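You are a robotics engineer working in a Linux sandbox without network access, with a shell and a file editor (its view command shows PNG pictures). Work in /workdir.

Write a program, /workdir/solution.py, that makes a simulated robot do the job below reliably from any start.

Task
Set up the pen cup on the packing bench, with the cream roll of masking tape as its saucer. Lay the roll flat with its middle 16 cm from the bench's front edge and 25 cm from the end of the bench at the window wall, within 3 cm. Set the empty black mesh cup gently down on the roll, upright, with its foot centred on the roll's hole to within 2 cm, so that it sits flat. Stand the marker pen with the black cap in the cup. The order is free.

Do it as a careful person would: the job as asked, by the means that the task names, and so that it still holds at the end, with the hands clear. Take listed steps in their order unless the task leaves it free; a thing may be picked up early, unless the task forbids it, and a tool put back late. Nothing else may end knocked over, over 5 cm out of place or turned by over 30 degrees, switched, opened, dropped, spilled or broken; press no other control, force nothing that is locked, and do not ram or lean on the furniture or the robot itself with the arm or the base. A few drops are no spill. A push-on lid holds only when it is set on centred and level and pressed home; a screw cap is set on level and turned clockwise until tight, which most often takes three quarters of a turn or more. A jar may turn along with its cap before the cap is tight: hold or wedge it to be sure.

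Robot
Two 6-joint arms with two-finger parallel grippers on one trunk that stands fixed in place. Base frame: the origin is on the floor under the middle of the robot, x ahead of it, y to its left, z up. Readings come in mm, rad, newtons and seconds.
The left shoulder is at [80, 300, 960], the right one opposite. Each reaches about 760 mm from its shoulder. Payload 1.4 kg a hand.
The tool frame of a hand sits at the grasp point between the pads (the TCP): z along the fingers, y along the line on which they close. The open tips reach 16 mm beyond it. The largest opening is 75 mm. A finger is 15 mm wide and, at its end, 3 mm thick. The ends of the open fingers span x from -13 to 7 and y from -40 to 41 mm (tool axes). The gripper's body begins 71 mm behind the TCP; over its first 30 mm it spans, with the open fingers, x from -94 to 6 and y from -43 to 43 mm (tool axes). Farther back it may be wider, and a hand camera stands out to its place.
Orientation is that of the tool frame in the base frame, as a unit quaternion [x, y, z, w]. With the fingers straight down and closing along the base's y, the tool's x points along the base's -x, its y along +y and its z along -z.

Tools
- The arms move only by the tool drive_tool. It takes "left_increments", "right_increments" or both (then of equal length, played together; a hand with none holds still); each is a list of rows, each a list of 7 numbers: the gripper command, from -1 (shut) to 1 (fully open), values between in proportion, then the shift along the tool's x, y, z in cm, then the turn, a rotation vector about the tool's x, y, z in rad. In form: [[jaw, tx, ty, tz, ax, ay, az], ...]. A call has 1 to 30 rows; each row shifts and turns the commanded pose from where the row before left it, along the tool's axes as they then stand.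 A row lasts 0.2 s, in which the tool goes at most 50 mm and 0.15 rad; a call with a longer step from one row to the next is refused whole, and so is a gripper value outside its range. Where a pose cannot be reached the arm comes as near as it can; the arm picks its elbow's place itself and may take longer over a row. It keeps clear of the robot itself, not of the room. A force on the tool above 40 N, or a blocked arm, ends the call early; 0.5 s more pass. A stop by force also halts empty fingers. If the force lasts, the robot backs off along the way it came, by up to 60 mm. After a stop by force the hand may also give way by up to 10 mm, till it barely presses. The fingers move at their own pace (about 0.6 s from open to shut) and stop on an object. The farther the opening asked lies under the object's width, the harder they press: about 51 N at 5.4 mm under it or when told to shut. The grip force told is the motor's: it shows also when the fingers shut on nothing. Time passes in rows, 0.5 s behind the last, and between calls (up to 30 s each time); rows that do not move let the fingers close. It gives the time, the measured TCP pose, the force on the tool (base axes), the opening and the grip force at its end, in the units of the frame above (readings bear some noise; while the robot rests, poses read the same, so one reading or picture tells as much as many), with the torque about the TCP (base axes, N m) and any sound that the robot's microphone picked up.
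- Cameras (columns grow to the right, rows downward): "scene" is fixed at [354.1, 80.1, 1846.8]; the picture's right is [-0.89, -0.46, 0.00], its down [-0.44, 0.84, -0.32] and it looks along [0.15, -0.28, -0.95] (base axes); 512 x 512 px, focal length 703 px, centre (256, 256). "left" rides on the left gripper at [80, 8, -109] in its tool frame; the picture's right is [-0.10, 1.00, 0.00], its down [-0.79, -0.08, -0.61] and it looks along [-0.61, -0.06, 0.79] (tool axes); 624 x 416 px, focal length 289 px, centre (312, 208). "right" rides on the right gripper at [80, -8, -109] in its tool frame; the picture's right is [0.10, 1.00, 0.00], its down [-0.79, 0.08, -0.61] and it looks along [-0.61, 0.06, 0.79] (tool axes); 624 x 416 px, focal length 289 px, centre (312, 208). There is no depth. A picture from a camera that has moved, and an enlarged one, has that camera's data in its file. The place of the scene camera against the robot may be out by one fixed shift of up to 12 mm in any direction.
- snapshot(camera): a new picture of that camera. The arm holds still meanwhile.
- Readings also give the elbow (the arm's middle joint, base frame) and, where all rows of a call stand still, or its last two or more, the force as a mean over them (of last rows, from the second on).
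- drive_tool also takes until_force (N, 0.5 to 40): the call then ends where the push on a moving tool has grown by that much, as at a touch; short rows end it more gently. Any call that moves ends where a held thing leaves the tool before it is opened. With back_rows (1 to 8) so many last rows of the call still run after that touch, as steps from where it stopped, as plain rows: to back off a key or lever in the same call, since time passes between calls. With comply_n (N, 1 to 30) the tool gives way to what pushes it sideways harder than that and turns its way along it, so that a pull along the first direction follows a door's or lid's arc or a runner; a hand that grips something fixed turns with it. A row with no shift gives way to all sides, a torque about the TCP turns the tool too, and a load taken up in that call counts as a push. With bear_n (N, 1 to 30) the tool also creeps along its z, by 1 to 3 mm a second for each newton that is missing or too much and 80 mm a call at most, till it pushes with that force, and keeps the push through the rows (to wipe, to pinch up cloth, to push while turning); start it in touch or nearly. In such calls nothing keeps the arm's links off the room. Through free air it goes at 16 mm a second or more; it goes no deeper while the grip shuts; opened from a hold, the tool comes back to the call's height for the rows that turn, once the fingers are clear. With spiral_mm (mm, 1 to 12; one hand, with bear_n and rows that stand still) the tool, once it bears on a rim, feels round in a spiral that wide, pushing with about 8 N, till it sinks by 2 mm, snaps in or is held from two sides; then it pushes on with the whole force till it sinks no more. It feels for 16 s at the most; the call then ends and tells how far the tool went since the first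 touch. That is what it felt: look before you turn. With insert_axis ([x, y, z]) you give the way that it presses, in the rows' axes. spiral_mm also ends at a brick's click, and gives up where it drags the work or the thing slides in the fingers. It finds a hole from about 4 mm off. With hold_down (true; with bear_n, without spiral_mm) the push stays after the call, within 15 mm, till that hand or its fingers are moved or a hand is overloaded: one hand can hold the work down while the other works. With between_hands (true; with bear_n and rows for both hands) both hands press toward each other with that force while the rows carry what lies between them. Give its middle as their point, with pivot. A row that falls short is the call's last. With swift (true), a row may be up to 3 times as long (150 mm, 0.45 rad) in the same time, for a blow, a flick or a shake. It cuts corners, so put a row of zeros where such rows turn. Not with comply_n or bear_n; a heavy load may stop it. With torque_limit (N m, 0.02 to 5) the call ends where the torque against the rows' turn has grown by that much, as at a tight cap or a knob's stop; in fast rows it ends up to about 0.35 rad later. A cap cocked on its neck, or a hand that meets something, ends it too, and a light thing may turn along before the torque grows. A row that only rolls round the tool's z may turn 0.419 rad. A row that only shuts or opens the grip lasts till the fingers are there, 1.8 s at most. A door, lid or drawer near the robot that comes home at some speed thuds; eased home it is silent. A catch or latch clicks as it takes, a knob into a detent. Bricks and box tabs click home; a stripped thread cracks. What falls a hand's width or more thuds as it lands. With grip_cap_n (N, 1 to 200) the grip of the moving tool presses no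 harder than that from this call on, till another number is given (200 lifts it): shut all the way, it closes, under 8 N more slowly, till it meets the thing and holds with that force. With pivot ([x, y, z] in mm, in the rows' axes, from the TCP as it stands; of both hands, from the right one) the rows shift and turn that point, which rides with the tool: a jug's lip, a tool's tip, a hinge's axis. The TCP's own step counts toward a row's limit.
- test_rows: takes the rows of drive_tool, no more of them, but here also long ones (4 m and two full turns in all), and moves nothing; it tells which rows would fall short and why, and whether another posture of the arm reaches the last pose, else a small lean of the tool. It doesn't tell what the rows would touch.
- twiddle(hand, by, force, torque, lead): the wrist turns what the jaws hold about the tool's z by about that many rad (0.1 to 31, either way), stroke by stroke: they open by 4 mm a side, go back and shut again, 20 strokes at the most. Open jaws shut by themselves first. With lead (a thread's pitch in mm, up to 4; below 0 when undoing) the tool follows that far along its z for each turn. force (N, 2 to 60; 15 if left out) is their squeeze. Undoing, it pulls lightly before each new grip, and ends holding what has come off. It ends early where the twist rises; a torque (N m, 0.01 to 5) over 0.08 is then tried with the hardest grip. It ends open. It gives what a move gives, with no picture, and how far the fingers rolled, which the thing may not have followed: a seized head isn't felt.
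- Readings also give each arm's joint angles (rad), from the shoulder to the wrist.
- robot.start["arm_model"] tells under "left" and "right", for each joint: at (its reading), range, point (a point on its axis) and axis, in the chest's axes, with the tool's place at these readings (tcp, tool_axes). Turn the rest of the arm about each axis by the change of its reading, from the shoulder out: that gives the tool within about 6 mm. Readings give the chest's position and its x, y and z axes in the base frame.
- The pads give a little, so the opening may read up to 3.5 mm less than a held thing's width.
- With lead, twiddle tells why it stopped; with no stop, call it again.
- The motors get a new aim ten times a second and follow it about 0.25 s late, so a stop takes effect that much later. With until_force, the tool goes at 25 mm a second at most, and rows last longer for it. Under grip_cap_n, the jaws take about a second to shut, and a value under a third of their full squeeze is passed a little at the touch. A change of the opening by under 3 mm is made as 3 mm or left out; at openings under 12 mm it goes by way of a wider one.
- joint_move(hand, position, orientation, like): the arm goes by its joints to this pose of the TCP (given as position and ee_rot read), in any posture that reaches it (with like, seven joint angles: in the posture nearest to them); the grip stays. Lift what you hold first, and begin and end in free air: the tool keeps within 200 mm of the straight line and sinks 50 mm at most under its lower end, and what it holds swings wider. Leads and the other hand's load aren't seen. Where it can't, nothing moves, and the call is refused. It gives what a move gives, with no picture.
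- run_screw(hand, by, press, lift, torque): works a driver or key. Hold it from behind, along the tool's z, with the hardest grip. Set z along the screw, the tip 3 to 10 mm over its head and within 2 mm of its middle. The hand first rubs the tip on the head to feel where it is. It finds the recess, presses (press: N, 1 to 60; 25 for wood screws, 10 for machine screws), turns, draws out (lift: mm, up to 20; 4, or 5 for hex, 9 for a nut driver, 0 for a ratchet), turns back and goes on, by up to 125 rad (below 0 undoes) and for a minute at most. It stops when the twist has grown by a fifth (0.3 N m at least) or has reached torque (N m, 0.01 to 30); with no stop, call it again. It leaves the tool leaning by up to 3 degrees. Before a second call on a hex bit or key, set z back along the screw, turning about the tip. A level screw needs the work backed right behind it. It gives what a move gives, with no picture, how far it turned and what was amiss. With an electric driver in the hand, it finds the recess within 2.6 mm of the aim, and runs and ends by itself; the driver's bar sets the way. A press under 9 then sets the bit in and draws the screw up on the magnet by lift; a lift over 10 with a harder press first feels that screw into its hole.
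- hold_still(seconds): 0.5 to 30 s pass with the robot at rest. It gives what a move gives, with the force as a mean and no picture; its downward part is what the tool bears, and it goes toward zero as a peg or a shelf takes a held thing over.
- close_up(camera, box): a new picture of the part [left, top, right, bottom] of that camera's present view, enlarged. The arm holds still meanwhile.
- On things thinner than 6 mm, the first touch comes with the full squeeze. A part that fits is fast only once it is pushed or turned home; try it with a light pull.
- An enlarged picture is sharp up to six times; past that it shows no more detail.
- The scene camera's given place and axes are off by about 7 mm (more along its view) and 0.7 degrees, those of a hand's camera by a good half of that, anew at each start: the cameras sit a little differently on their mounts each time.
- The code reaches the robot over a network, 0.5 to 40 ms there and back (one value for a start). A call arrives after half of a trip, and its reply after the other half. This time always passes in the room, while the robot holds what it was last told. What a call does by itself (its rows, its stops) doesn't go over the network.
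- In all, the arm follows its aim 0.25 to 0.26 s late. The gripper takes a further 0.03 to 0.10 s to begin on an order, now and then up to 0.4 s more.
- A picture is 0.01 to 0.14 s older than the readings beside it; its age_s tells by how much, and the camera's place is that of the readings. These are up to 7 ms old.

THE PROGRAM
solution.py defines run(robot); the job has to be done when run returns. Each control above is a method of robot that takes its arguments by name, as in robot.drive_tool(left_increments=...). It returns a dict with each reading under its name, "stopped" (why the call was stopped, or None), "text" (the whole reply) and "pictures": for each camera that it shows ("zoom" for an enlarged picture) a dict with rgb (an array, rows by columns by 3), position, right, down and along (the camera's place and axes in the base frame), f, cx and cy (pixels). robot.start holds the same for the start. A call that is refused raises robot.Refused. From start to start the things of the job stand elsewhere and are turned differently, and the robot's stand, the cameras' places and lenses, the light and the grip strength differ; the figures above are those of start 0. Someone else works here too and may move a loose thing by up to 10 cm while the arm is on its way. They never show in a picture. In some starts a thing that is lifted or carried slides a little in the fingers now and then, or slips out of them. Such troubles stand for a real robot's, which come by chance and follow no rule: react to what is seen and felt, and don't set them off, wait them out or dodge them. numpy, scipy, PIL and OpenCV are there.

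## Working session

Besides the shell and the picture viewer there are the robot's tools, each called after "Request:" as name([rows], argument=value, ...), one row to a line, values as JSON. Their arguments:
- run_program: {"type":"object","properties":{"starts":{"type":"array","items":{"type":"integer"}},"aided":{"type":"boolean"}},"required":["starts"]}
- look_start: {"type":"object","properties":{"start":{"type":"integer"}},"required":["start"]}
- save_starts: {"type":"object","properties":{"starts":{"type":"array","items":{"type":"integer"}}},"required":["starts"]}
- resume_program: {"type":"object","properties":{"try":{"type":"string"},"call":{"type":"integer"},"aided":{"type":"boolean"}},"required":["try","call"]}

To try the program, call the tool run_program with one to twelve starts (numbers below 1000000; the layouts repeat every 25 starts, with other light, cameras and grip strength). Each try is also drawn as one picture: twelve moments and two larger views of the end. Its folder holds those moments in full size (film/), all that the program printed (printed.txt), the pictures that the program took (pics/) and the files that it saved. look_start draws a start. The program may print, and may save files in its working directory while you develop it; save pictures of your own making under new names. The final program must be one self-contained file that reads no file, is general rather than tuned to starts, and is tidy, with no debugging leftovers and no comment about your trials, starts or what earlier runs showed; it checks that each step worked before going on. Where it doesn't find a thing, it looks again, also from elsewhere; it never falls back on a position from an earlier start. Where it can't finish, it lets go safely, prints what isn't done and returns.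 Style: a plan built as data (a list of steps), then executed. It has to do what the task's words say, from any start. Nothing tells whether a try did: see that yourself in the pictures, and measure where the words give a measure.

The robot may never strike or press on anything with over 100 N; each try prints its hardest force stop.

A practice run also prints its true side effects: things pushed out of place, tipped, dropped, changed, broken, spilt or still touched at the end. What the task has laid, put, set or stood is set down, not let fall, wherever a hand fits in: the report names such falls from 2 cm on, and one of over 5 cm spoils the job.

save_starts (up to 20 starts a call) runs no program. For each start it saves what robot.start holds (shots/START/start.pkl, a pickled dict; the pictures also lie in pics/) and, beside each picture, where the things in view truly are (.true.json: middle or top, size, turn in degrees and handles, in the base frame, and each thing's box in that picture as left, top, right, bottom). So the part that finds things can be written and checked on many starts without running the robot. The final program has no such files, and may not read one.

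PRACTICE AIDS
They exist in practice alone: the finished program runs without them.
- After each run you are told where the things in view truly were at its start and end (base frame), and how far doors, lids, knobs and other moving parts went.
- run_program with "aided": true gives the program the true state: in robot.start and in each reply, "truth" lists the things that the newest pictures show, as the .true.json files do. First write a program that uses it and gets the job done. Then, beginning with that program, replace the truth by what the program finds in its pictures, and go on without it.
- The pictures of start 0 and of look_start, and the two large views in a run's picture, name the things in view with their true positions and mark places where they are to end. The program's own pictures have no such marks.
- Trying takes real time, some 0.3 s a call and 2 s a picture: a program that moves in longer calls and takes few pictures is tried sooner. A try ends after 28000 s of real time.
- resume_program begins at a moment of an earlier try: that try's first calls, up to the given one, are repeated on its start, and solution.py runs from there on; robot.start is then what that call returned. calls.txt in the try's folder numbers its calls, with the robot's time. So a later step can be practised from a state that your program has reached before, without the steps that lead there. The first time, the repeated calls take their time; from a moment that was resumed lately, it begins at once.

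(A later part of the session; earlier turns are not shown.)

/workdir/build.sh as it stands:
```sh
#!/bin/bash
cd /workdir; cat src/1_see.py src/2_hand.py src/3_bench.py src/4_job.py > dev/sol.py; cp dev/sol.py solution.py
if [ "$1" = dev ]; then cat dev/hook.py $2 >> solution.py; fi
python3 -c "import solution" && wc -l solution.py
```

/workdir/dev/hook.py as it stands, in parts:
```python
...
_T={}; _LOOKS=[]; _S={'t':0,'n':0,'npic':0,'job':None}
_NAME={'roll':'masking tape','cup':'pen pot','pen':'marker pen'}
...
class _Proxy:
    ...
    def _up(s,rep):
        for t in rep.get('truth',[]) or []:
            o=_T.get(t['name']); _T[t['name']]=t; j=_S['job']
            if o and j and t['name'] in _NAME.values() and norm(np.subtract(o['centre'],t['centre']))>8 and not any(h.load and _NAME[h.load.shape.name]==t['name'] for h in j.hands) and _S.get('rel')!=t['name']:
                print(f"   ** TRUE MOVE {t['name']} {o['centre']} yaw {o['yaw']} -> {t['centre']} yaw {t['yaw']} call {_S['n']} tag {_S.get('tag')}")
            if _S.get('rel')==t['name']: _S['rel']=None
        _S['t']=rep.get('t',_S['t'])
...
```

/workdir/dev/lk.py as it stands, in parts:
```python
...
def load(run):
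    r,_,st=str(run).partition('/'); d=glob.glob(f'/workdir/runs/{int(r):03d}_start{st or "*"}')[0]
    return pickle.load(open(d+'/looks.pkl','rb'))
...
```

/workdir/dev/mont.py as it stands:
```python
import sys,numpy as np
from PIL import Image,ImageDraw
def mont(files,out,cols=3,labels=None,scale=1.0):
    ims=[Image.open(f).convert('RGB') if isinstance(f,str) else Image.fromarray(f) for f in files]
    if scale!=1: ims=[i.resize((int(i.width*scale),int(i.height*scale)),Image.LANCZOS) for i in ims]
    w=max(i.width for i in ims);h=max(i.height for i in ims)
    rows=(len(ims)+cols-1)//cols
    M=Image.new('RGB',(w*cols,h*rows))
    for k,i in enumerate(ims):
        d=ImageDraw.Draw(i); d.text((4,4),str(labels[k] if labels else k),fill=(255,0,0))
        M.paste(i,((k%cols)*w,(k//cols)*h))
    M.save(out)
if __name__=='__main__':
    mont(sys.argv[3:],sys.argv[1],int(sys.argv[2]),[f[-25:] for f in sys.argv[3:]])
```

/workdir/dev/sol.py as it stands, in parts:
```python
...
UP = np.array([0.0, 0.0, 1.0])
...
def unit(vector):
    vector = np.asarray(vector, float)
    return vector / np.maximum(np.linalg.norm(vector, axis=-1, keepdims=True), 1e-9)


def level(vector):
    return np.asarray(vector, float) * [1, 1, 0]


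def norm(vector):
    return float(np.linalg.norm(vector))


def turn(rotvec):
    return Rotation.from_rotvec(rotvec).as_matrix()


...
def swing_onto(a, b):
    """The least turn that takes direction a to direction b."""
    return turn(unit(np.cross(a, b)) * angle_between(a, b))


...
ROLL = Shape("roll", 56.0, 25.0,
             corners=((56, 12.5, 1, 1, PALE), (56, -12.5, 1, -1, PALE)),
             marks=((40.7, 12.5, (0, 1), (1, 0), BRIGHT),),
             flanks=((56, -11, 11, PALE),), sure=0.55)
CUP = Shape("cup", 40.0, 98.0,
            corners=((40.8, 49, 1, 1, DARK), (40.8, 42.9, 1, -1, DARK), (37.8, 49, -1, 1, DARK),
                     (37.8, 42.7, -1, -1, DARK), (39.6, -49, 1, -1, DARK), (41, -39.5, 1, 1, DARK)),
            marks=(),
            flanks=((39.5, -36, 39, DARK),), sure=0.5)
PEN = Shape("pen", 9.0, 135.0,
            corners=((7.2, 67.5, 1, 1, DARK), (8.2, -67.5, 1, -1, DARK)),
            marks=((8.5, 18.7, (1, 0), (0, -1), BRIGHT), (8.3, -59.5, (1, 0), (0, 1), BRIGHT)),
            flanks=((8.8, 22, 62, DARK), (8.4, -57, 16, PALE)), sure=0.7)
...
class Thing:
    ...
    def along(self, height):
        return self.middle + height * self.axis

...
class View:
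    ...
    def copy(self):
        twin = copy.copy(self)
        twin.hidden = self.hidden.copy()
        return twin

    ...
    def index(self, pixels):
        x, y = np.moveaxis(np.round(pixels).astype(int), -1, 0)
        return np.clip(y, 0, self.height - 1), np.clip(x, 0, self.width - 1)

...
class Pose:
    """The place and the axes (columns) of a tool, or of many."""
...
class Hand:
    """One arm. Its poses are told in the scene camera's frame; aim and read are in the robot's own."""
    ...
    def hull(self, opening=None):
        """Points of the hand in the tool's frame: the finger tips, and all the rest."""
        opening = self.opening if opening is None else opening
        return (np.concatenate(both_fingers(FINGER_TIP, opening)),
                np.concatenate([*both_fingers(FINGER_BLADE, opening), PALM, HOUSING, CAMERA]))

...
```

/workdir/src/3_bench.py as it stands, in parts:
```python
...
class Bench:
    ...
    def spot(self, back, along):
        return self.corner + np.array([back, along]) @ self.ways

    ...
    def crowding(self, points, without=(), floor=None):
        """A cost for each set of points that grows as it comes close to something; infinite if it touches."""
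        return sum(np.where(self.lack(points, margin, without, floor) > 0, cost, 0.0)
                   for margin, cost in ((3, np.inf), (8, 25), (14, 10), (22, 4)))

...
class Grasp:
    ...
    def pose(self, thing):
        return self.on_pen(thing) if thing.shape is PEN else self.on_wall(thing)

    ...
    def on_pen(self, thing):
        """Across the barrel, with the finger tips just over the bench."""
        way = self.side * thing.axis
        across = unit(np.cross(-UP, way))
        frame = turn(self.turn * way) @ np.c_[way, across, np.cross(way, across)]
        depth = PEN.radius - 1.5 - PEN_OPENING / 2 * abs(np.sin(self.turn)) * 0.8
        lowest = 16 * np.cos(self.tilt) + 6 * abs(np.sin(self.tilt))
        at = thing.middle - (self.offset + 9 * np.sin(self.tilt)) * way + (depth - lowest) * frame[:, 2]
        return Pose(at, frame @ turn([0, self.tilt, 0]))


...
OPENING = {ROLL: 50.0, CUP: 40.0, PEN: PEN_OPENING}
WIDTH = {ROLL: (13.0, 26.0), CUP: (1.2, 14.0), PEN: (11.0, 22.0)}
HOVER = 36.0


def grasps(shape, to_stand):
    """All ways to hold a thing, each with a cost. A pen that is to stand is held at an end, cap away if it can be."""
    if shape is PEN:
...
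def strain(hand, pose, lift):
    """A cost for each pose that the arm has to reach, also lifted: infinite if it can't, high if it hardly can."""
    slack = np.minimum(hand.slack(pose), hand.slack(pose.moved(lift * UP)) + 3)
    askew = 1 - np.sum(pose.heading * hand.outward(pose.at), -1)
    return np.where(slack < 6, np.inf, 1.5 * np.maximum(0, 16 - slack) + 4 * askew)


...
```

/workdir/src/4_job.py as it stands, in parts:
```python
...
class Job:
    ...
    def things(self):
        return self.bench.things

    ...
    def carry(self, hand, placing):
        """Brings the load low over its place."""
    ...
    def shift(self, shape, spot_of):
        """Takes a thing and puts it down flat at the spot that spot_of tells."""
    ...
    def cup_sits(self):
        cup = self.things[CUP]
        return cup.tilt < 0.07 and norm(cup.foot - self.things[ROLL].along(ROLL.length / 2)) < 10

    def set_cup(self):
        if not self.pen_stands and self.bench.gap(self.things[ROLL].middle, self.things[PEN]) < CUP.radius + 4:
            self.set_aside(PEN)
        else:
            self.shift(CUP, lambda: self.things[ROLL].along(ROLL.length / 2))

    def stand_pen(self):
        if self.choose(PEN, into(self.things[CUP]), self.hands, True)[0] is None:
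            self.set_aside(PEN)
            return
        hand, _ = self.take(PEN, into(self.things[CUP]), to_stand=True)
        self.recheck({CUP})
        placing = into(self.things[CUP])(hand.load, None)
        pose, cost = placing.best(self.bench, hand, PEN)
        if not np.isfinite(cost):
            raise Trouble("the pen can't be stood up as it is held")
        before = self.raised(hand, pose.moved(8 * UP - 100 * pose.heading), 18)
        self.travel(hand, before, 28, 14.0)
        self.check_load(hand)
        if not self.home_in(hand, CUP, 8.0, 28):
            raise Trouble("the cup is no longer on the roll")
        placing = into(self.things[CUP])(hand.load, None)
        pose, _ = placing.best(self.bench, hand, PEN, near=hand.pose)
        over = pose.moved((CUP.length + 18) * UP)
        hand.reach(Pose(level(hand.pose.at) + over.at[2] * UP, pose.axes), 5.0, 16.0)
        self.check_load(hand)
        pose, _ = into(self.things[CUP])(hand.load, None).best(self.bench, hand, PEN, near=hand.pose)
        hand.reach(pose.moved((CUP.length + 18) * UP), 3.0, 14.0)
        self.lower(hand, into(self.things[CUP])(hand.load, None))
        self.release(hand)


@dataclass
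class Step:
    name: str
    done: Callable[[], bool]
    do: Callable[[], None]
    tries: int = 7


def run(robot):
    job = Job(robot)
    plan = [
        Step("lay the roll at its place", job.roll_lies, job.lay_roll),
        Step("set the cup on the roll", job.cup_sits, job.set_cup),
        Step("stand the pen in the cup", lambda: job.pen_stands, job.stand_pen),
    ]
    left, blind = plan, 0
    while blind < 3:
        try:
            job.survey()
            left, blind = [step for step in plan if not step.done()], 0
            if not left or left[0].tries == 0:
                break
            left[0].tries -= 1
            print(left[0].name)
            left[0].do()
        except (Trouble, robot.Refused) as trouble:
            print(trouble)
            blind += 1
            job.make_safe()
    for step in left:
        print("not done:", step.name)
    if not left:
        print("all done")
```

```bash
cd /workdir && cat dev/hook.py dev/s.sh dev/fake.py && ls runs && ls runs/008_start2 && cat runs/008_start2/printed.txt
```

```text
# ======== development hook ========
import pickle as _pk, time as _tm, traceback as _tb
import builtins as _bi
_LOG=[]
def print(*a):
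    m=' '.join(str(x) for x in a); _LOG.append(m)
    if not m.startswith(('   ','lay the','set the','stand the')): _bi.print(m)
np.set_printoptions(precision=1,suppress=True,linewidth=220)
_T={}; _LOOKS=[]; _S={'t':0,'n':0,'npic':0,'job':None}
_NAME={'roll':'masking tape','cup':'pen pot','pen':'marker pen'}
def _tr():
    return ' '.join(f"{k}{[int(x) for x in _T[n]['centre']]}t{_T[n]['tilt']}" for k,n in _NAME.items() if n in _T)
class _Proxy:
    def __init__(s,r): s._r=r; s.start=r.start; s.Refused=r.Refused; s._up(r.start)
    def _up(s,rep):
        for t in rep.get('truth',[]) or []:
            o=_T.get(t['name']); _T[t['name']]=t; j=_S['job']
            if o and j and t['name'] in _NAME.values() and norm(np.subtract(o['centre'],t['centre']))>8 and not any(h.load and _NAME[h.load.shape.name]==t['name'] for h in j.hands) and _S.get('rel')!=t['name']:
                print(f"   ** TRUE MOVE {t['name']} {o['centre']} yaw {o['yaw']} -> {t['centre']} yaw {t['yaw']} call {_S['n']} tag {_S.get('tag')}")
            if _S.get('rel')==t['name']: _S['rel']=None
        _S['t']=rep.get('t',_S['t'])
    def __getattr__(s,n):
        f=getattr(s._r,n)
        def g(**k):
            rep=f(**k); s._up(rep); _S['n']+=1
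            if rep.get('stopped') or 'sound' in rep.get('text','').lower() or 'short' in rep.get('text',''): print('   !! call',_S['n'],rep.get('stopped'),[l for l in rep['text'].split('\n') if not l.startswith(('left_','right_','chest','t:')) and 'allow a turn' not in l])
            return rep
        return g
_vi=View.__init__
def _vinit(s,picture,wood=None):
    _vi(s,picture,wood); s._png=cv2.imencode('.png',picture['rgb'])[1]; s._pic={k:v for k,v in picture.items() if k!='rgb'}; s._id=_S['npic']; _S['npic']+=1; s._fits=[]; _S['view']=s
    _LOOKS.append(dict(png=s._png,pic=s._pic,wood=wood,fits=s._fits,truth={k:dict(_T[n]) for k,n in _NAME.items() if n in _T},call=_S['n'],tag=_S.get('tag')))
View.__init__=_vinit
def _rec(v,fit,guess=None):
    v._fits.append(dict(eye=v.eye,axes=v.axes,hidden=cv2.imencode('.png',v.hidden)[1],shape=fit.shape.name,middle=fit.middle,axis=fit.axis,q=fit.quality,share=fit.share,guess=None if guess is None else (guess.middle,guess.axis),tag=_S.get('tag')))
_se=View.search
def _search(s,shape,*a,**k):
    _S['in']=True; f=_se(s,shape,*a,**k); _S['in']=False; _rec(s,f,_S.pop('guess',None))
    print(f"      v{s._id} search {shape.name} {f.middle} {f.axis.round(2).tolist()} q{f.quality:.2f} s{f.share:.2f}"); return f
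View.search=_search
_sn=View.search_near
def _near(s,g,*a,**k): _S['guess']=g; return _sn(s,g,*a,**k)
View.search_near=_near
_rf=View.refine
def _refine(s,g,*a,**k):
    f=_rf(s,g,*a,**k)
    if not _S.get('in'): _rec(s,f,g); print(f"      v{s._id} refine {f.shape.name} d{f.middle-g.middle} q{f.quality:.2f} s{f.share:.2f}")
    return f
View.refine=_refine
def _wrap(cls,name,after):
    f=getattr(cls,name)
    def g(s,*a,**k):
        old=_S.get('tag')
        if cls is Job: _S['tag']=name
        try: r=f(s,*a,**k)
        finally: _S['tag']=old
        m=after(s,r,*a,**k)
        if m: print(f"   [{_S['n']} t{_S['t']:.0f}] {name}: {m}")
        return r
    setattr(cls,name,g)
_deg=lambda R:np.degrees(rotvec_of(R))
def _err(t):
    n=_NAME[t.shape.name]
    return t.middle-_T[n]['centre']-_S.get('off',0) if n in _T else None
def _sv(s,r):
    if _NAME['roll'] in _T: _S['off']=level(s.things[ROLL].middle-_T[_NAME['roll']]['centre'])
    m=f"corner {s.bench.corner[:2]} {np.degrees(np.arctan2(s.bench.ways[0][1],s.bench.ways[0][0])):.1f} dz {s.scene_shift[2]:.1f} "+' '.join(f"{t.shape.name} {s.bench.local(t.middle)} z{t.middle[2]:.0f} t{np.degrees(t.tilt):.0f}" for t in s.things.values())+f" stands {s.pen_stands} TRUE {_tr()}"
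    return m
_wrap(Job,'survey',_sv)
_wrap(Hand,'match',lambda s,r,seen,known:f"{s.name} {seen.shape.name} d{seen.middle-known.middle} {np.degrees(angle_between(seen.axis,known.axis)):.1f}deg bias {s.bias} twist {_deg(s.twist)} mounts {len(s.mounts)}")
_wrap(Hand,'sink',lambda s,r,pose,b:f"short {r if r is None else round(r,1)} miss {s.pose.at-pose.at} lag {s.read.at-s.aim.at}")
_wrap(Hand,'reach',lambda s,r,pose,*a,**k:f"miss {s.pose.at-pose.at} {_deg(s.pose.axes@pose.axes.T)} lag {s.read.at-s.aim.at}" if norm(s.pose.at-pose.at)>(a[0] if a else 2) else None)
_wrap(Hand,'set_jaw',lambda s,r,o:f"{o:.0f} -> {s.opening}" if o==0 else None)
_wrap(Job,'choose',lambda s,r,*a:None if r[0] is None else f"{r[0].name} tilt {np.degrees(r[1].tilt):.0f} turn {np.degrees(r[1].turn):.0f} side {r[1].side}")
_wrap(Job,'check_load',lambda s,r,h,*a:f"{h.load.middle} {h.load.axis.round(3).tolist()} tilt {np.degrees(h.held.tilt):.1f} err {_err(h.held)} open {h.opening} TRUE {_tr()}")
_ji=Job.__init__
def _jinit(s,r): _ji(s,r); _S['job']=s
Job.__init__=_jinit
_jr=Job.release
def _rel(s,h): _S['rel']=_NAME[h.load.shape.name]; _jr(s,h)
Job.release=_rel
for _n in ('recheck','sight','release','make_safe'): _wrap(Job,_n,lambda *a:None)
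_run=run
def run(robot):
    t0=_tm.process_time()
    try: _run(_Proxy(robot))
    except Exception: _tb.print_exc(); print(_tb.format_exc()); print('CRASH')
    print('cpu',round(_tm.process_time()-t0,1),'calls',_S['n'],'pics',_S['npic'])
    open('log.txt','w').write('\n'.join(_LOG)+'\n')
    _pk.dump(_LOOKS,open('looks.pkl','wb'))
#!/bin/bash
# s.sh RUN START [from-pattern] [n]
f=$(ls -d /workdir/runs/$(printf %03d $1)_start$2)/log.txt
grep -v "^      v\|choose:" $f | sed -n "/${3:-.}/,\$p" | head -${4:-60} | sed 's/ mounts [0-9]//; s/corner.*dz [-0-9.]*//' | cut -c1-200
"""offline planner test: perfect readings, perception replaced by truth"""
import sys,pickle,io,contextlib,time; sys.path.insert(0,'/workdir/dev')
import sol,lay,numpy as np
from sol import *
from multiprocessing import Pool
np.set_printoptions(precision=1,suppress=True,linewidth=200)
NAME={ROLL:'masking tape',CUP:'pen pot',PEN:'marker pen'}
class R:
    class Refused(Exception): pass
    def __init__(s,i): s.start=pickle.load(open(f'/workdir/shots/{i}/start.pkl','rb'))
    def snapshot(s,camera): return s.start
W={}; LOG=[]
def play(s,rows):
    s.read=s.aim; s.parked=False; LOG.append(len(rows))
    if s.jaw>-0.99: s.opening=(s.jaw+1)*37.5
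    elif s.load is None: s.opening={ROLL:18,CUP:5,PEN:16}[W['target']]
Hand.play=play
def sink(s,pose,beyond):
    s.nudge(pose.at-s.pose.at); return 0.0 if beyond else None
Hand.sink=sink
Hand.find_mount=lambda s,v:None
def survey(s):
    for h in s.hands: s.park(h)
    if s.bench is None:
        v=View(s.robot.start['pictures']['scene'])
        s.bench=Bench(*find_corner(v)); off=W['off']=s.bench.corner-np.r_[W['corner'],850]
        for h in s.hands: h.read=h.aim=h.read; h.bias=-off+W['rng'].normal(size=3)*4; h.twist=turn(W['rng'].normal(size=3)*0.025)
        for sh,t in W['orig'].items(): s.things[sh]=Thing(sh,t.middle+off,t.axis)
        for h in s.hands:
            k=h.read; h.read=W['start'][h.name]; h.hide_from(v); h.read=k
        s.bench.map_clutter(v)
        for sh,t in W['th'].items(): s.things[sh]=Thing(sh,t.middle+off,t.axis)
    s.pen_stands=abs(s.things[PEN].axis[2])>0.7
    for sh in (ROLL,CUP,PEN): s.settle(s.things[sh])
Job.survey=survey
Job.recheck=lambda s,sh:set(sh)
def home_in(s,hand,shape,*a):
    W['target']=shape; hand.matched=True; return True
Job.home_in=home_in
Job.check_load=lambda s,h:None
_ch=Job.choose
def choose(s,shape,*a):
    r=_ch(s,shape,*a); W['ch'][shape.name]=r[0] and (r[0].name[0],round(np.degrees(r[1].tilt)),round(np.degrees(r[1].turn)),r[1].side); return r
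Job.choose=choose
def one(a):
    i,seed=a; rng=np.random.default_rng(seed*100+i); W.clear(); LOG.clear(); T=lay.truth(i); c=np.array(lay.corner(i),float)[:2]
    th={}
    for sh,n in NAME.items():
        y=np.radians(T[n]['yaw']); th[sh]=Thing(sh,np.array(T[n]['centre']),np.array([np.cos(y),np.sin(y),0]) if sh is PEN else UP)
    W['orig']=dict(th); mv=''
    if seed:
        sh=[ROLL,CUP,PEN][seed%3]
        for _ in range(1000):
            d=unit(level(rng.normal(size=3)))*rng.uniform(40,100); t=Thing(sh,th[sh].middle+d,turn(UP*rng.uniform(-.6,.6))@th[sh].axis)
            sk=t.skin()
            if (sk[:,:2]-c).min()>5 and all(Bench.gap(sk,o).min()>5 for k,o in th.items() if k is not sh) and norm(t.middle[:2]-c-[300,450])>100 and norm(t.middle[:2]-c-[460,120])>110 and (sk[:,1]-c[1]).max()<470: break
        th[sh]=t; mv=f"{sh.name}->{t.middle[:2]-c}"
    r=R(i); W.update(th=th,corner=c,rng=rng,ch={})
    W['start']={n:Pose(np.array(r.start[n+'_position']),Rotation.from_quat(r.start[n+'_ee_rot']).as_matrix()) for n in ('left','right')}
    o=io.StringIO(); t0=time.time()
    with contextlib.redirect_stdout(o):
        try: run(r)
        except Exception:
            import traceback; print(traceback.format_exc())
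    L=o.getvalue().strip().split('\n')
    return i,seed,mv,L,dict(W['ch']),sum(LOG),time.time()-t0
if __name__=='__main__':
    seeds=range(int(sys.argv[1]),int(sys.argv[2])); ii=[int(x) for x in sys.argv[3:]] or range(25)
    bad=0
    with Pool(2) as p:
        for i,seed,mv,L,ch,rows,dt in p.imap(one,[(i,s) for s in seeds for i in ii]):
            bad+=L[-1]!='all done'
            if len(L)!=4 or seed==0: print(i,seed,mv,list(ch.values()),rows,f"{dt:.0f}s",'' if len(L)==4 else ' | '.join(L)[:600],flush=True)
    print('bad',bad)
003_start0
004_start18
005_start3
006_start0
007_start0
007_start1
008_start0
008_start2
008_start3
008_start4
008_start5
008_start6
calls.txt
film
film.png
log.txt
looks.pkl
pics
printed.txt
solution.py
the cup is not to be found
no hand can take the cup where it is
the cup is not to be found
the cup is not to be found
not done: set the cup on the roll
cpu 64.8 calls 234 pics 83
```

```bash
cd /workdir && cat dev/lk.py dev/lay.py; python3 dev/lay.py 2>&1 | head -40
```

```text
import sys,pickle,glob,numpy as np,cv2
sys.path.insert(0,'/workdir/dev')
import sol
from mont import mont
SH={'roll':sol.ROLL,'cup':sol.CUP,'pen':sol.PEN}
def load(run):
    r,_,st=str(run).partition('/'); d=glob.glob(f'/workdir/runs/{int(r):03d}_start{st or "*"}')[0]
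    return pickle.load(open(d+'/looks.pkl','rb'))
def view(L,fit=None):
    pic=dict(L['pic']); pic['rgb']=cv2.imdecode(L['png'],1)
    v=sol.View(pic,L['wood']); v.rgb=pic['rgb']
    if fit is not None:
        v.eye,v.axes=fit['eye'],fit['axes']; v.hidden=cv2.imdecode(fit['hidden'],0)
    return v
def pts(v,thing):
    p,t,i,c=sol.outline(thing,v.eye); fr=sol.eye_frames(thing.middle,thing.axis,v.eye)
    return v.project(thing.middle+p@fr)
def draw(v,things,zoom=False,k=2,size=620,mask=True):
    P=[pts(v,t) for t,_ in things]
    x0,y0,x1,y1=0,0,v.width,v.height
    if zoom and P:
        a=np.concatenate(P[-1:]); lo=a.min(0)-20; hi=a.max(0)+20; c=(lo+hi)/2; h=max(hi-lo)/2
        x0,y0,x1,y1=max(0,int(c[0]-h)),max(0,int(c[1]-h)),min(v.width,int(c[0]+h)),min(v.height,int(c[1]+h))
        if x1-x0<10 or y1-y0<10: x0,y0,x1,y1=0,0,v.width,v.height
    k=size/max(x1-x0,y1-y0)
    im=v.rgb.copy()
    if mask:
        e=cv2.morphologyEx(v.hidden,cv2.MORPH_GRADIENT,np.ones((2,2),np.uint8))>0; im[e]=(im[e]*0.5+np.array([0,60,127])).astype(np.uint8)
    im=cv2.resize(im[y0:y1,x0:x1],None,fx=k,fy=k,interpolation=cv2.INTER_CUBIC)
    for p,(t,col) in zip(P,things):
        for q,s in zip(p,v.shows(p)):
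            q=(q-[x0,y0]+0.5)*k-0.5
            if abs(q).max()<5000: cv2.circle(im,(int(round(q[0]*8)),int(round(q[1]*8))),10,col if s else (0,120,255),-1,cv2.LINE_AA,3)
    return im
if __name__=='__main__':
    args=[a for a in sys.argv[1:] if not a.startswith('-')]; z='-z' in sys.argv; raw='-r' in sys.argv
    ims=[];labs=[]
    run=args[0]; Ls=load(run)
    for a in args[1:]:
        if ':' in a: run,a=a.split(':'); Ls=load(run)
        a,_,f=a.partition('.')
        L=Ls[int(a)]; fits=L['fits']
        if f: fits=[fits[int(f)]]
        v=view(L,fits[-1] if fits else None)
        th=[(sol.Thing(SH[f['shape']],f['middle'],f['axis']),(255,0,0) if f['q']<SH[f['shape']].sure else (0,255,0)) for f in fits]
        im=draw(v,th,z,size=460 if len(args)>5 else 620)
        if raw and not z: im=draw(v,[],False,size=460 if len(args)>5 else 620,mask=False)
        ims.append(im); labs.append(f"{run}:v{a} {L['tag']} "+' '.join(f"{f['shape']}{f['q']:.2f}" for f in fits[-3:]))
    mont(ims,'/workdir/view/a.png',3 if len(args)>5 else 2,labs)
import json,numpy as np
def truth(i):
    T={}
    for c in ('scene','left','right'):
        for t in json.load(open(f'/workdir/shots/{i}/pics/000_{c}.true.json'))['things']: T[t['name']]=t
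    return T
def corner(i):
    T=truth(i); s=T['pick-up card']['centre'] if 'pick-up card' in T else None
    return np.array([s[0]-530+390,s[1]-130-300])
```

```bash
cd /workdir && dev/s.sh 8 2 . 90; cat runs/008_start2/calls.txt | head -5
```

```text
   [10 t5] survey:  cup [254.   40.6] z899 t0 roll [ 55.9 191.7] z862 t0 pen [ 30.2 366.3] z859 t90 stands False TRUE roll[448, -105, 862]t0 cup[649, -257, 899]t0 pen[420, 70, 859]t0
lay the roll at its place
   [14 t12] match: right roll d[17.  -3.9  5.3] 1.7deg bias [15.7 -5.5  3.6] twist [ 0.3  1.7 -0.2]
   [17 t15] match: right roll d[ 2.8 -4.   0.2] 0.3deg bias [18.3 -9.4  3.5] twist [ 0.1  1.8 -0. ]
   [22 t20] sink: short None miss [-0.6 -1.1  0.4] lag [0.3 0.3 5.2]
   [23 t20] match: right roll d[-0.1  0.5 -0.7] 0.0deg bias [18.2 -8.9  2.8] twist [ 0.1  1.8 -0. ]
   [24 t22] set_jaw: 0 -> 17.5
   [27 t25] check_load: [  0.8 -46.2  11.6] [-0.496, 0.006, -0.868] tilt 0.2 err [ 0.2 -0.   1.3] open 17.5 TRUE roll[447, -106, 883]t0 cup[649, -257, 899]t0 pen[420, 70, 859]t0
   [31 t29] check_load: [  0.8 -45.9  11.2] [-0.498, 0.006, -0.867] tilt 0.6 err [-0.7  0.8  1.6] open 17.5 TRUE roll[551, -48, 890]t1 cup[649, -257, 899]t0 pen[420, 70, 859]t0
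   [39 t36] sink: short 0.8 miss [1.6 0.3 0.8] lag [-1.1 -1.5  2.7]
   [46 t43] survey:  cup [254.   40.6] z899 t0 roll [161.5 249.9] z862 t0 pen [ 30.2 366.3] z859 t90 stands False TRUE roll[554, -46, 862]t0 cup[649, -257, 899]t0 pen[420, 70, 859]t0
set the cup on the roll
   [50 t48] match: right cup d[ 3.7 -2.6  0.2] 0.7deg bias [ 21.8 -10.4   2.6] twist [-0.5  1.8  0.4]
   [52 t51] match: right cup d[-0.1 -4.9  0.9] 0.2deg bias [ 21.6 -15.5   3.5] twist [-0.4  1.8  0.4]
   [60 t59] sink: short None miss [-0.8  0.4 -1.5] lag [-0.4 -0.2 -9.2]
   [61 t59] match: right cup d[ 0.2 -0.7  1.1] 0.2deg bias [ 21.7 -16.2   4.6] twist [-0.4  2.   0.4]
   [62 t60] set_jaw: 0 -> 4.4
   [65 t63] check_load: [ 25.4 -36.6  35. ] [-0.646, 0.022, -0.763] tilt 1.2 err [-1.7  1.6  0.5] open 4.4 TRUE roll[554, -46, 862]t0 cup[649, -255, 925]t1 pen[420, 70, 859]t0
   [69 t68] check_load: [ 25.  -37.2  35.4] [-0.645, 0.022, -0.764] tilt 0.3 err [-2.2  7.3  1.3] open 4.4 TRUE roll[554, -46, 862]t0 cup[559, -52, 952]t1 pen[420, 70, 859]t0
   [80 t77] sink: short 1.1 miss [0.4 0.  1.1] lag [ -2.4  -2.3 -12.5]
   [89 t87] survey:  cup [165.6 243.5] z924 t0 roll [161.5 250. ] z862 t0 pen [ 30.2 366.3] z859 t90 stands False TRUE roll[554, -46, 862]t0 cup[558, -52, 924]t0 pen[420, 70, 859]t0
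stand the pen in the cup
   [93 t94] match: left pen d[-5.  -4.  -3.8] 1.2deg bias [ 15.6 -20.5   0.8] twist [-0.2  0.   1.2]
   [96 t97] match: left pen d[-0.5  1.4 -0.1] 1.0deg bias [ 15.3 -19.1   0.7] twist [-0.1  0.   0.9]
   [114 t112] sink: short None miss [ 0.1 -0.5  0.6] lag [ 3.1 -2.2 15. ]
   [115 t112] match: left pen d[ 0.2  2.  -1.5] 0.2deg bias [ 15.4 -17.   -0.8] twist [-0.2  0.   1.1]
   [123 t118] sink: short 1.6 miss [ 0.4 -0.4  1.6] lag [ 4.8 -6.7 21.3]
   [124 t119] set_jaw: 0 -> 15.8
   [128 t124] check_load: [41.7  0.5 18.3] [0.985, 0.003, 0.171] tilt 88.4 err [ 2.8 -0.   3.4] open 15.8 TRUE roll[554, -46, 862]t0 cup[558, -52, 924]t0 pen[420, 71, 879]t1
   [131 t130] check_load: [41.  -0.4 17.5] [0.986, 0.003, 0.169] tilt 177.1 err [-0.1 -3.3 13.3] open 15.8 TRUE roll[554, -46, 862]t0 cup[558, -52, 924]t0 pen[473, 6, 942]t91
   [132 t130] match: left cup d[ 1.6 -4.1 16.9] 2.1deg bias [ 15.4 -19.6  11.9] twist [-0.3  2.1  1.4]
   [135 t134] check_load: [41.  -0.4 17.5] [0.986, 0.003, 0.169] tilt 176.8 err [-3.2 -0.4  1.3] open 15.8 TRUE roll[554, -46, 862]t0 cup[558, -52, 924]t0 pen[478, 7, 1060]t93
   [152 t156] sink: short 3.1 miss [ 1.1 -0.5  3.1] lag [ 1.8 -1.   8.4]
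   ** TRUE MOVE pen pot [558.0, -52.0, 924.0] yaw -107.0 -> [547.0, -24.0, 912.0] yaw -135.0 call 153 tag release
   ** TRUE MOVE marker pen [565.0, -59.0, 947.0] yaw 114.0 -> [538.0, 9.0, 900.0] yaw -72.0 call 153 tag release
the cup is not to be found
   [196 t226] survey:  cup [161.8 260. ] z899 t62 roll [161.3 250.6] z862 t0 pen [142.3 305.3] z915 t122 stands True TRUE roll[554, -46, 862]t0 cup[547, -24, 912]t60 pen[538, 9, 900]t117
set the cup on the roll
no hand can take the cup where it is
the cup is not to be found
the cup is not to be found
not done: set the cup on the roll
cpu 64.8 calls 234 pics 83
1 2.8 s drive_tool
2 5.3 s drive_tool
3 5.3 s snapshot
4 5.4 s snapshot
5 5.7 s close_up
```

View /workdir/runs/008_start2/film.png

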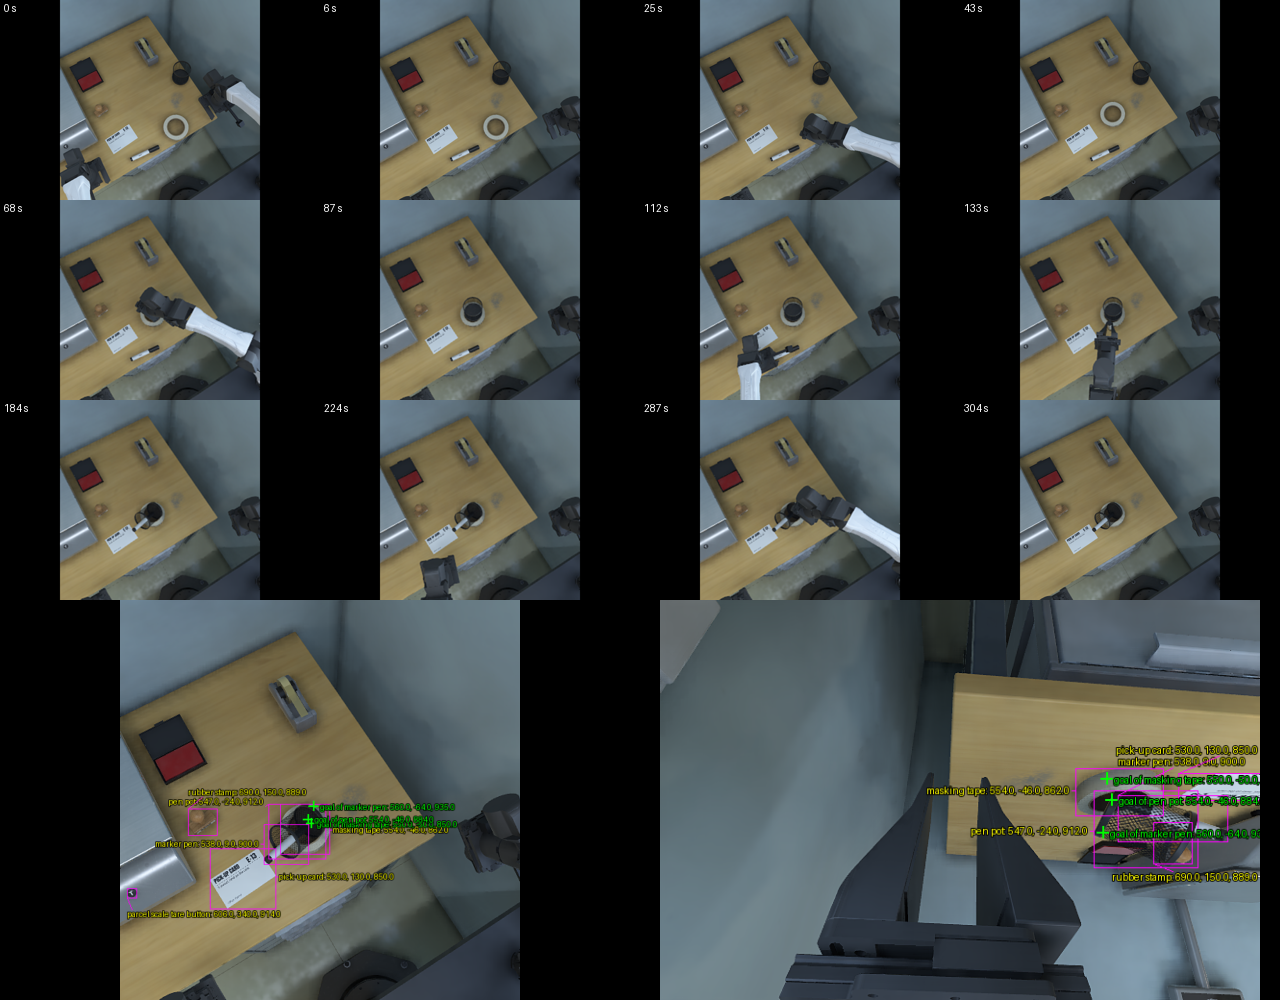

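```bash
cd /workdir && python3 - <<'E'
import re
p='src/3_bench.py'; s=open(p).read()
a=s.index('@dataclass\nclass Placing:')
s=s[:a]+'''@dataclass
class Placing:
    """How a held thing is to end: its point anchor at the spot and its direction up pointing towards (anchor
    and up are given in the tool's frame), after coming down from so much higher."""
    anchor: np.ndarray
    up: np.ndarray
    spot: np.ndarray
    towards: np.ndarray
    lift: float

    def best(self, bench, hand, shape, near=None):
        """The cheapest pose of the tool for it, or the one turned least from a near pose, and its cost."""
        axes = turn(np.outer(np.radians(np.arange(0, 360, 5)), self.towards)) @ swing_onto(self.up, self.towards)
        if near is not None:
            axes = (swing_onto(near.axes @ self.up, self.towards) @ near.axes)[None]
        poses = Pose(self.spot - axes @ self.anchor, axes)
        cost = strain(hand, poses, self.lift)
        if near is None and np.isfinite(cost).any():
            handled = {shape, CUP} if shape is PEN else {shape}
            cost = cost + bench.crowding(poses.carry(hand.hull(OPENING[shape])[1]), handled)
        return poses[cost.argmin()], cost.min()


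def flat_on(spot):
    """Makes the placing that stands a held roll or cup, or lays a held pen, on a spot."""
    def placing(load, was_up):
        if load.shape is PEN:
            up = unit(was_up - (was_up @ load.axis) * load.axis)
            return Placing(load.middle - PEN.radius * up, up, spot, UP, HOVER)
        return Placing(load.along(-load.shape.length / 2), load.axis, spot, UP, HOVER + 8)
    return placing


def into(cup, way):
    """Makes the placing that stands a held pen on the middle of the cup's floor, leaning in a level direction."""
    def placing(load, _):
        down = np.sign(load.axis @ load.middle) * load.axis
        return Placing(load.middle + PEN.length / 2 * down, -down, cup.foot + CUP_FLOOR * UP,
                       np.cos(PEN_LEAN) * UP + np.sin(PEN_LEAN) * way, CUP.length + 22)
    return placing

'''
s=s.replace("HOVER = 36.0\n","""HOVER = 36.0
# The cup's foot is hardly wider than the roll's hole. It stands firm when it is a little off the middle, so that
# one side bears well, and when the pen leans to that side.
CUP_OFFSET, CUP_FLOOR, PEN_LEAN = 10.0, 4.0, np.radians(12)
""")
s=s.replace("depth = PEN.radius - 1.5 -","depth = PEN.radius - 3.0 -")
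open(p,'w').write(s)

p='src/4_job.py'; s=open(p).read()
s=s.replace('''        cup = self.things[CUP]
        return cup.tilt < 0.07 and norm(cup.foot - self.things[ROLL].along(ROLL.length / 2)) < 10
''','''        offset = self.things[CUP].foot - self.things[ROLL].along(ROLL.length / 2)
        bears = self.pen_stands or offset @ self.bench.ways[0] > 3
        return self.things[CUP].tilt < 0.06 and norm(offset) < 17.5 and bears
''')
s=s.replace("self.shift(CUP, lambda: self.things[ROLL].along(ROLL.length / 2))","self.shift(CUP, lambda: self.things[ROLL].along(ROLL.length / 2) + CUP_OFFSET * self.bench.ways[0])")
s=s.replace("into(self.things[CUP])","self.into_cup")
s=s.replace('''    def stand_pen(self):
''','''    def into_cup(self, load, was_up=None):
        cup = self.things[CUP]
        return into(cup, unit(level(cup.middle - self.things[ROLL].middle)))(load, was_up)

    def stand_pen(self):
''')
s=s.replace("self.into_cup(hand.load, None)","self.into_cup(hand.load)")
open(p,'w').write(s)

p='dev/hook.py'; s=open(p).read()
s=s.replace("_run=run\n","""_PL=[]
_pl=Hand.play
def _play(s,rows):
    try: _pl(s,rows)
    finally: _PL.append(dict(n=_S['n'],t=_S['t'],hand=s.name,aim=s.aim.at.copy(),aimR=s.aim.axes.copy(),read=s.read.at.copy(),readR=s.read.axes.copy(),pose=s.pose.at.copy(),force=_S['rep'].get(s.name+'_wrist_force'),q=_S['rep'].get(s.name+'_joint angles'),open=s.opening,rows=len(rows),sink=_S.get('sink'),load=s.load and s.load.shape.name,truth={k:(_T[n]['centre'],_T[n]['tilt']) for k,n in _NAME.items() if n in _T}))
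Hand.play=_play
_sk=Hand.sink
def _sink(s,pose,*a,**k):
    _S['sink']=(_S['n'],pose.at.copy())
    try: return _sk(s,pose,*a,**k)
    finally: _S['sink']=None
Hand.sink=_sink
_run=run
""")
s=s.replace("rep=f(**k); s._up(rep);","rep=f(**k); _S['rep']=rep; s._up(rep);")
s=s.replace("    _pk.dump(_LOOKS,open('looks.pkl','wb'))","    _pk.dump(_LOOKS,open('looks.pkl','wb')); _pk.dump(_PL,open('plays.pkl','wb'))")
open(p,'w').write(s)
E
./build.sh dev && python3 dev/fake.py 0 1 > /tmp/f.txt 2>&1; cut -c1-170 /tmp/f.txt | tail -28
```

```text
1464 solution.py
0 0  [('r', 30, 20, 1), ('r', 46, 20, 1), ('r', -2, 4, 1)] 299 2s 
1 0  [('r', 30, 20, 1), ('r', 40, 20, 1), ('r', 10, 0, 1)] 297 2s 
2 0  [('r', 30, 40, 1), ('r', 38, 10, 1), ('l', 10, 0, 1)] 303 2s 
3 0  [('r', 30, 20, 1), ('r', 68, 20, -1), ('r', 6, 0, 1)] 301 2s 
4 0  [('r', 30, 30, 1), ('r', 58, 20, 1), ('r', -2, 0, 1)] 299 2s 
5 0  [('r', 30, 10, 1), ('r', 64, 50, 1), ('l', 10, 0, 1)] 302 2s 
6 0  [('r', 30, 10, 1), ('r', 54, 30, 1), ('r', 10, 0, 1)] 300 2s 
7 0  [('r', 30, 20, 1), ('r', 72, 30, -1), ('l', -2, -8, 1)] 305 2s 
8 0  [('r', 30, 20, 1), ('r', 56, 30, 1), ('r', -10, 4, 1)] 297 2s 
9 0  [('r', 30, 20, 1), ('r', 64, 30, 1), ('r', 10, 0, 1)] 304 2s 
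10 0  [('r', 30, 10, 1), ('r', 42, 30, 1), ('r', 6, 12, -1)] 309 2s 
11 0  [('r', 30, 20, 1), ('r', 58, 30, 1), ('r', 10, 0, 1)] 300 2s 
12 0  [('r', 30, 20, 1), ('r', 50, 20, 1), ('l', 10, 0, 1)] 306 2s 
13 0  [('r', 30, 10, 1), ('r', 52, 30, 1), ('r', 2, 0, 1)] 294 2s 
14 0  [('r', 30, 20, 1), ('r', 44, 10, 1), ('r', 10, 0, 1)] 298 2s 
15 0  [('r', 30, 20, 1), ('r', 50, 10, 1), ('l', 10, 0, 1)] 306 2s 
16 0  [('r', 30, 10, 1), ('r', 50, 20, 1), ('r', 10, 0, 1)] 294 2s 
17 0  [('r', 30, 30, 1), ('r', 42, 20, 1), ('r', -2, 4, 1)] 295 2s 
18 0  [('r', 30, 20, 1), ('r', 40, 20, 1), ('l', 6, 0, 1)] 301 2s 
19 0  [('r', 30, 20, 1), ('r', 60, 30, 1), ('l', 10, 0, 1)] 299 2s 
20 0  [('r', 30, 20, 1), ('r', 38, 20, 1), ('r', -2, 12, 1)] 302 2s 
21 0  [('r', 30, 30, 1), ('r', 38, 10, 1), ('l', 6, -4, 1)] 294 2s 
22 0  [('r', 30, 20, 1), ('r', 48, 10, 1), ('r', 6, 0, 1)] 306 2s 
23 0  [('r', 30, 30, 1), ('r', 42, 40, 1), ('l', 10, 0, 1)] 299 2s 
24 0  [('r', 30, 20, 1), ('r', 60, 30, 1), ('r', 14, 0, 1)] 301 2s 
bad 0
```

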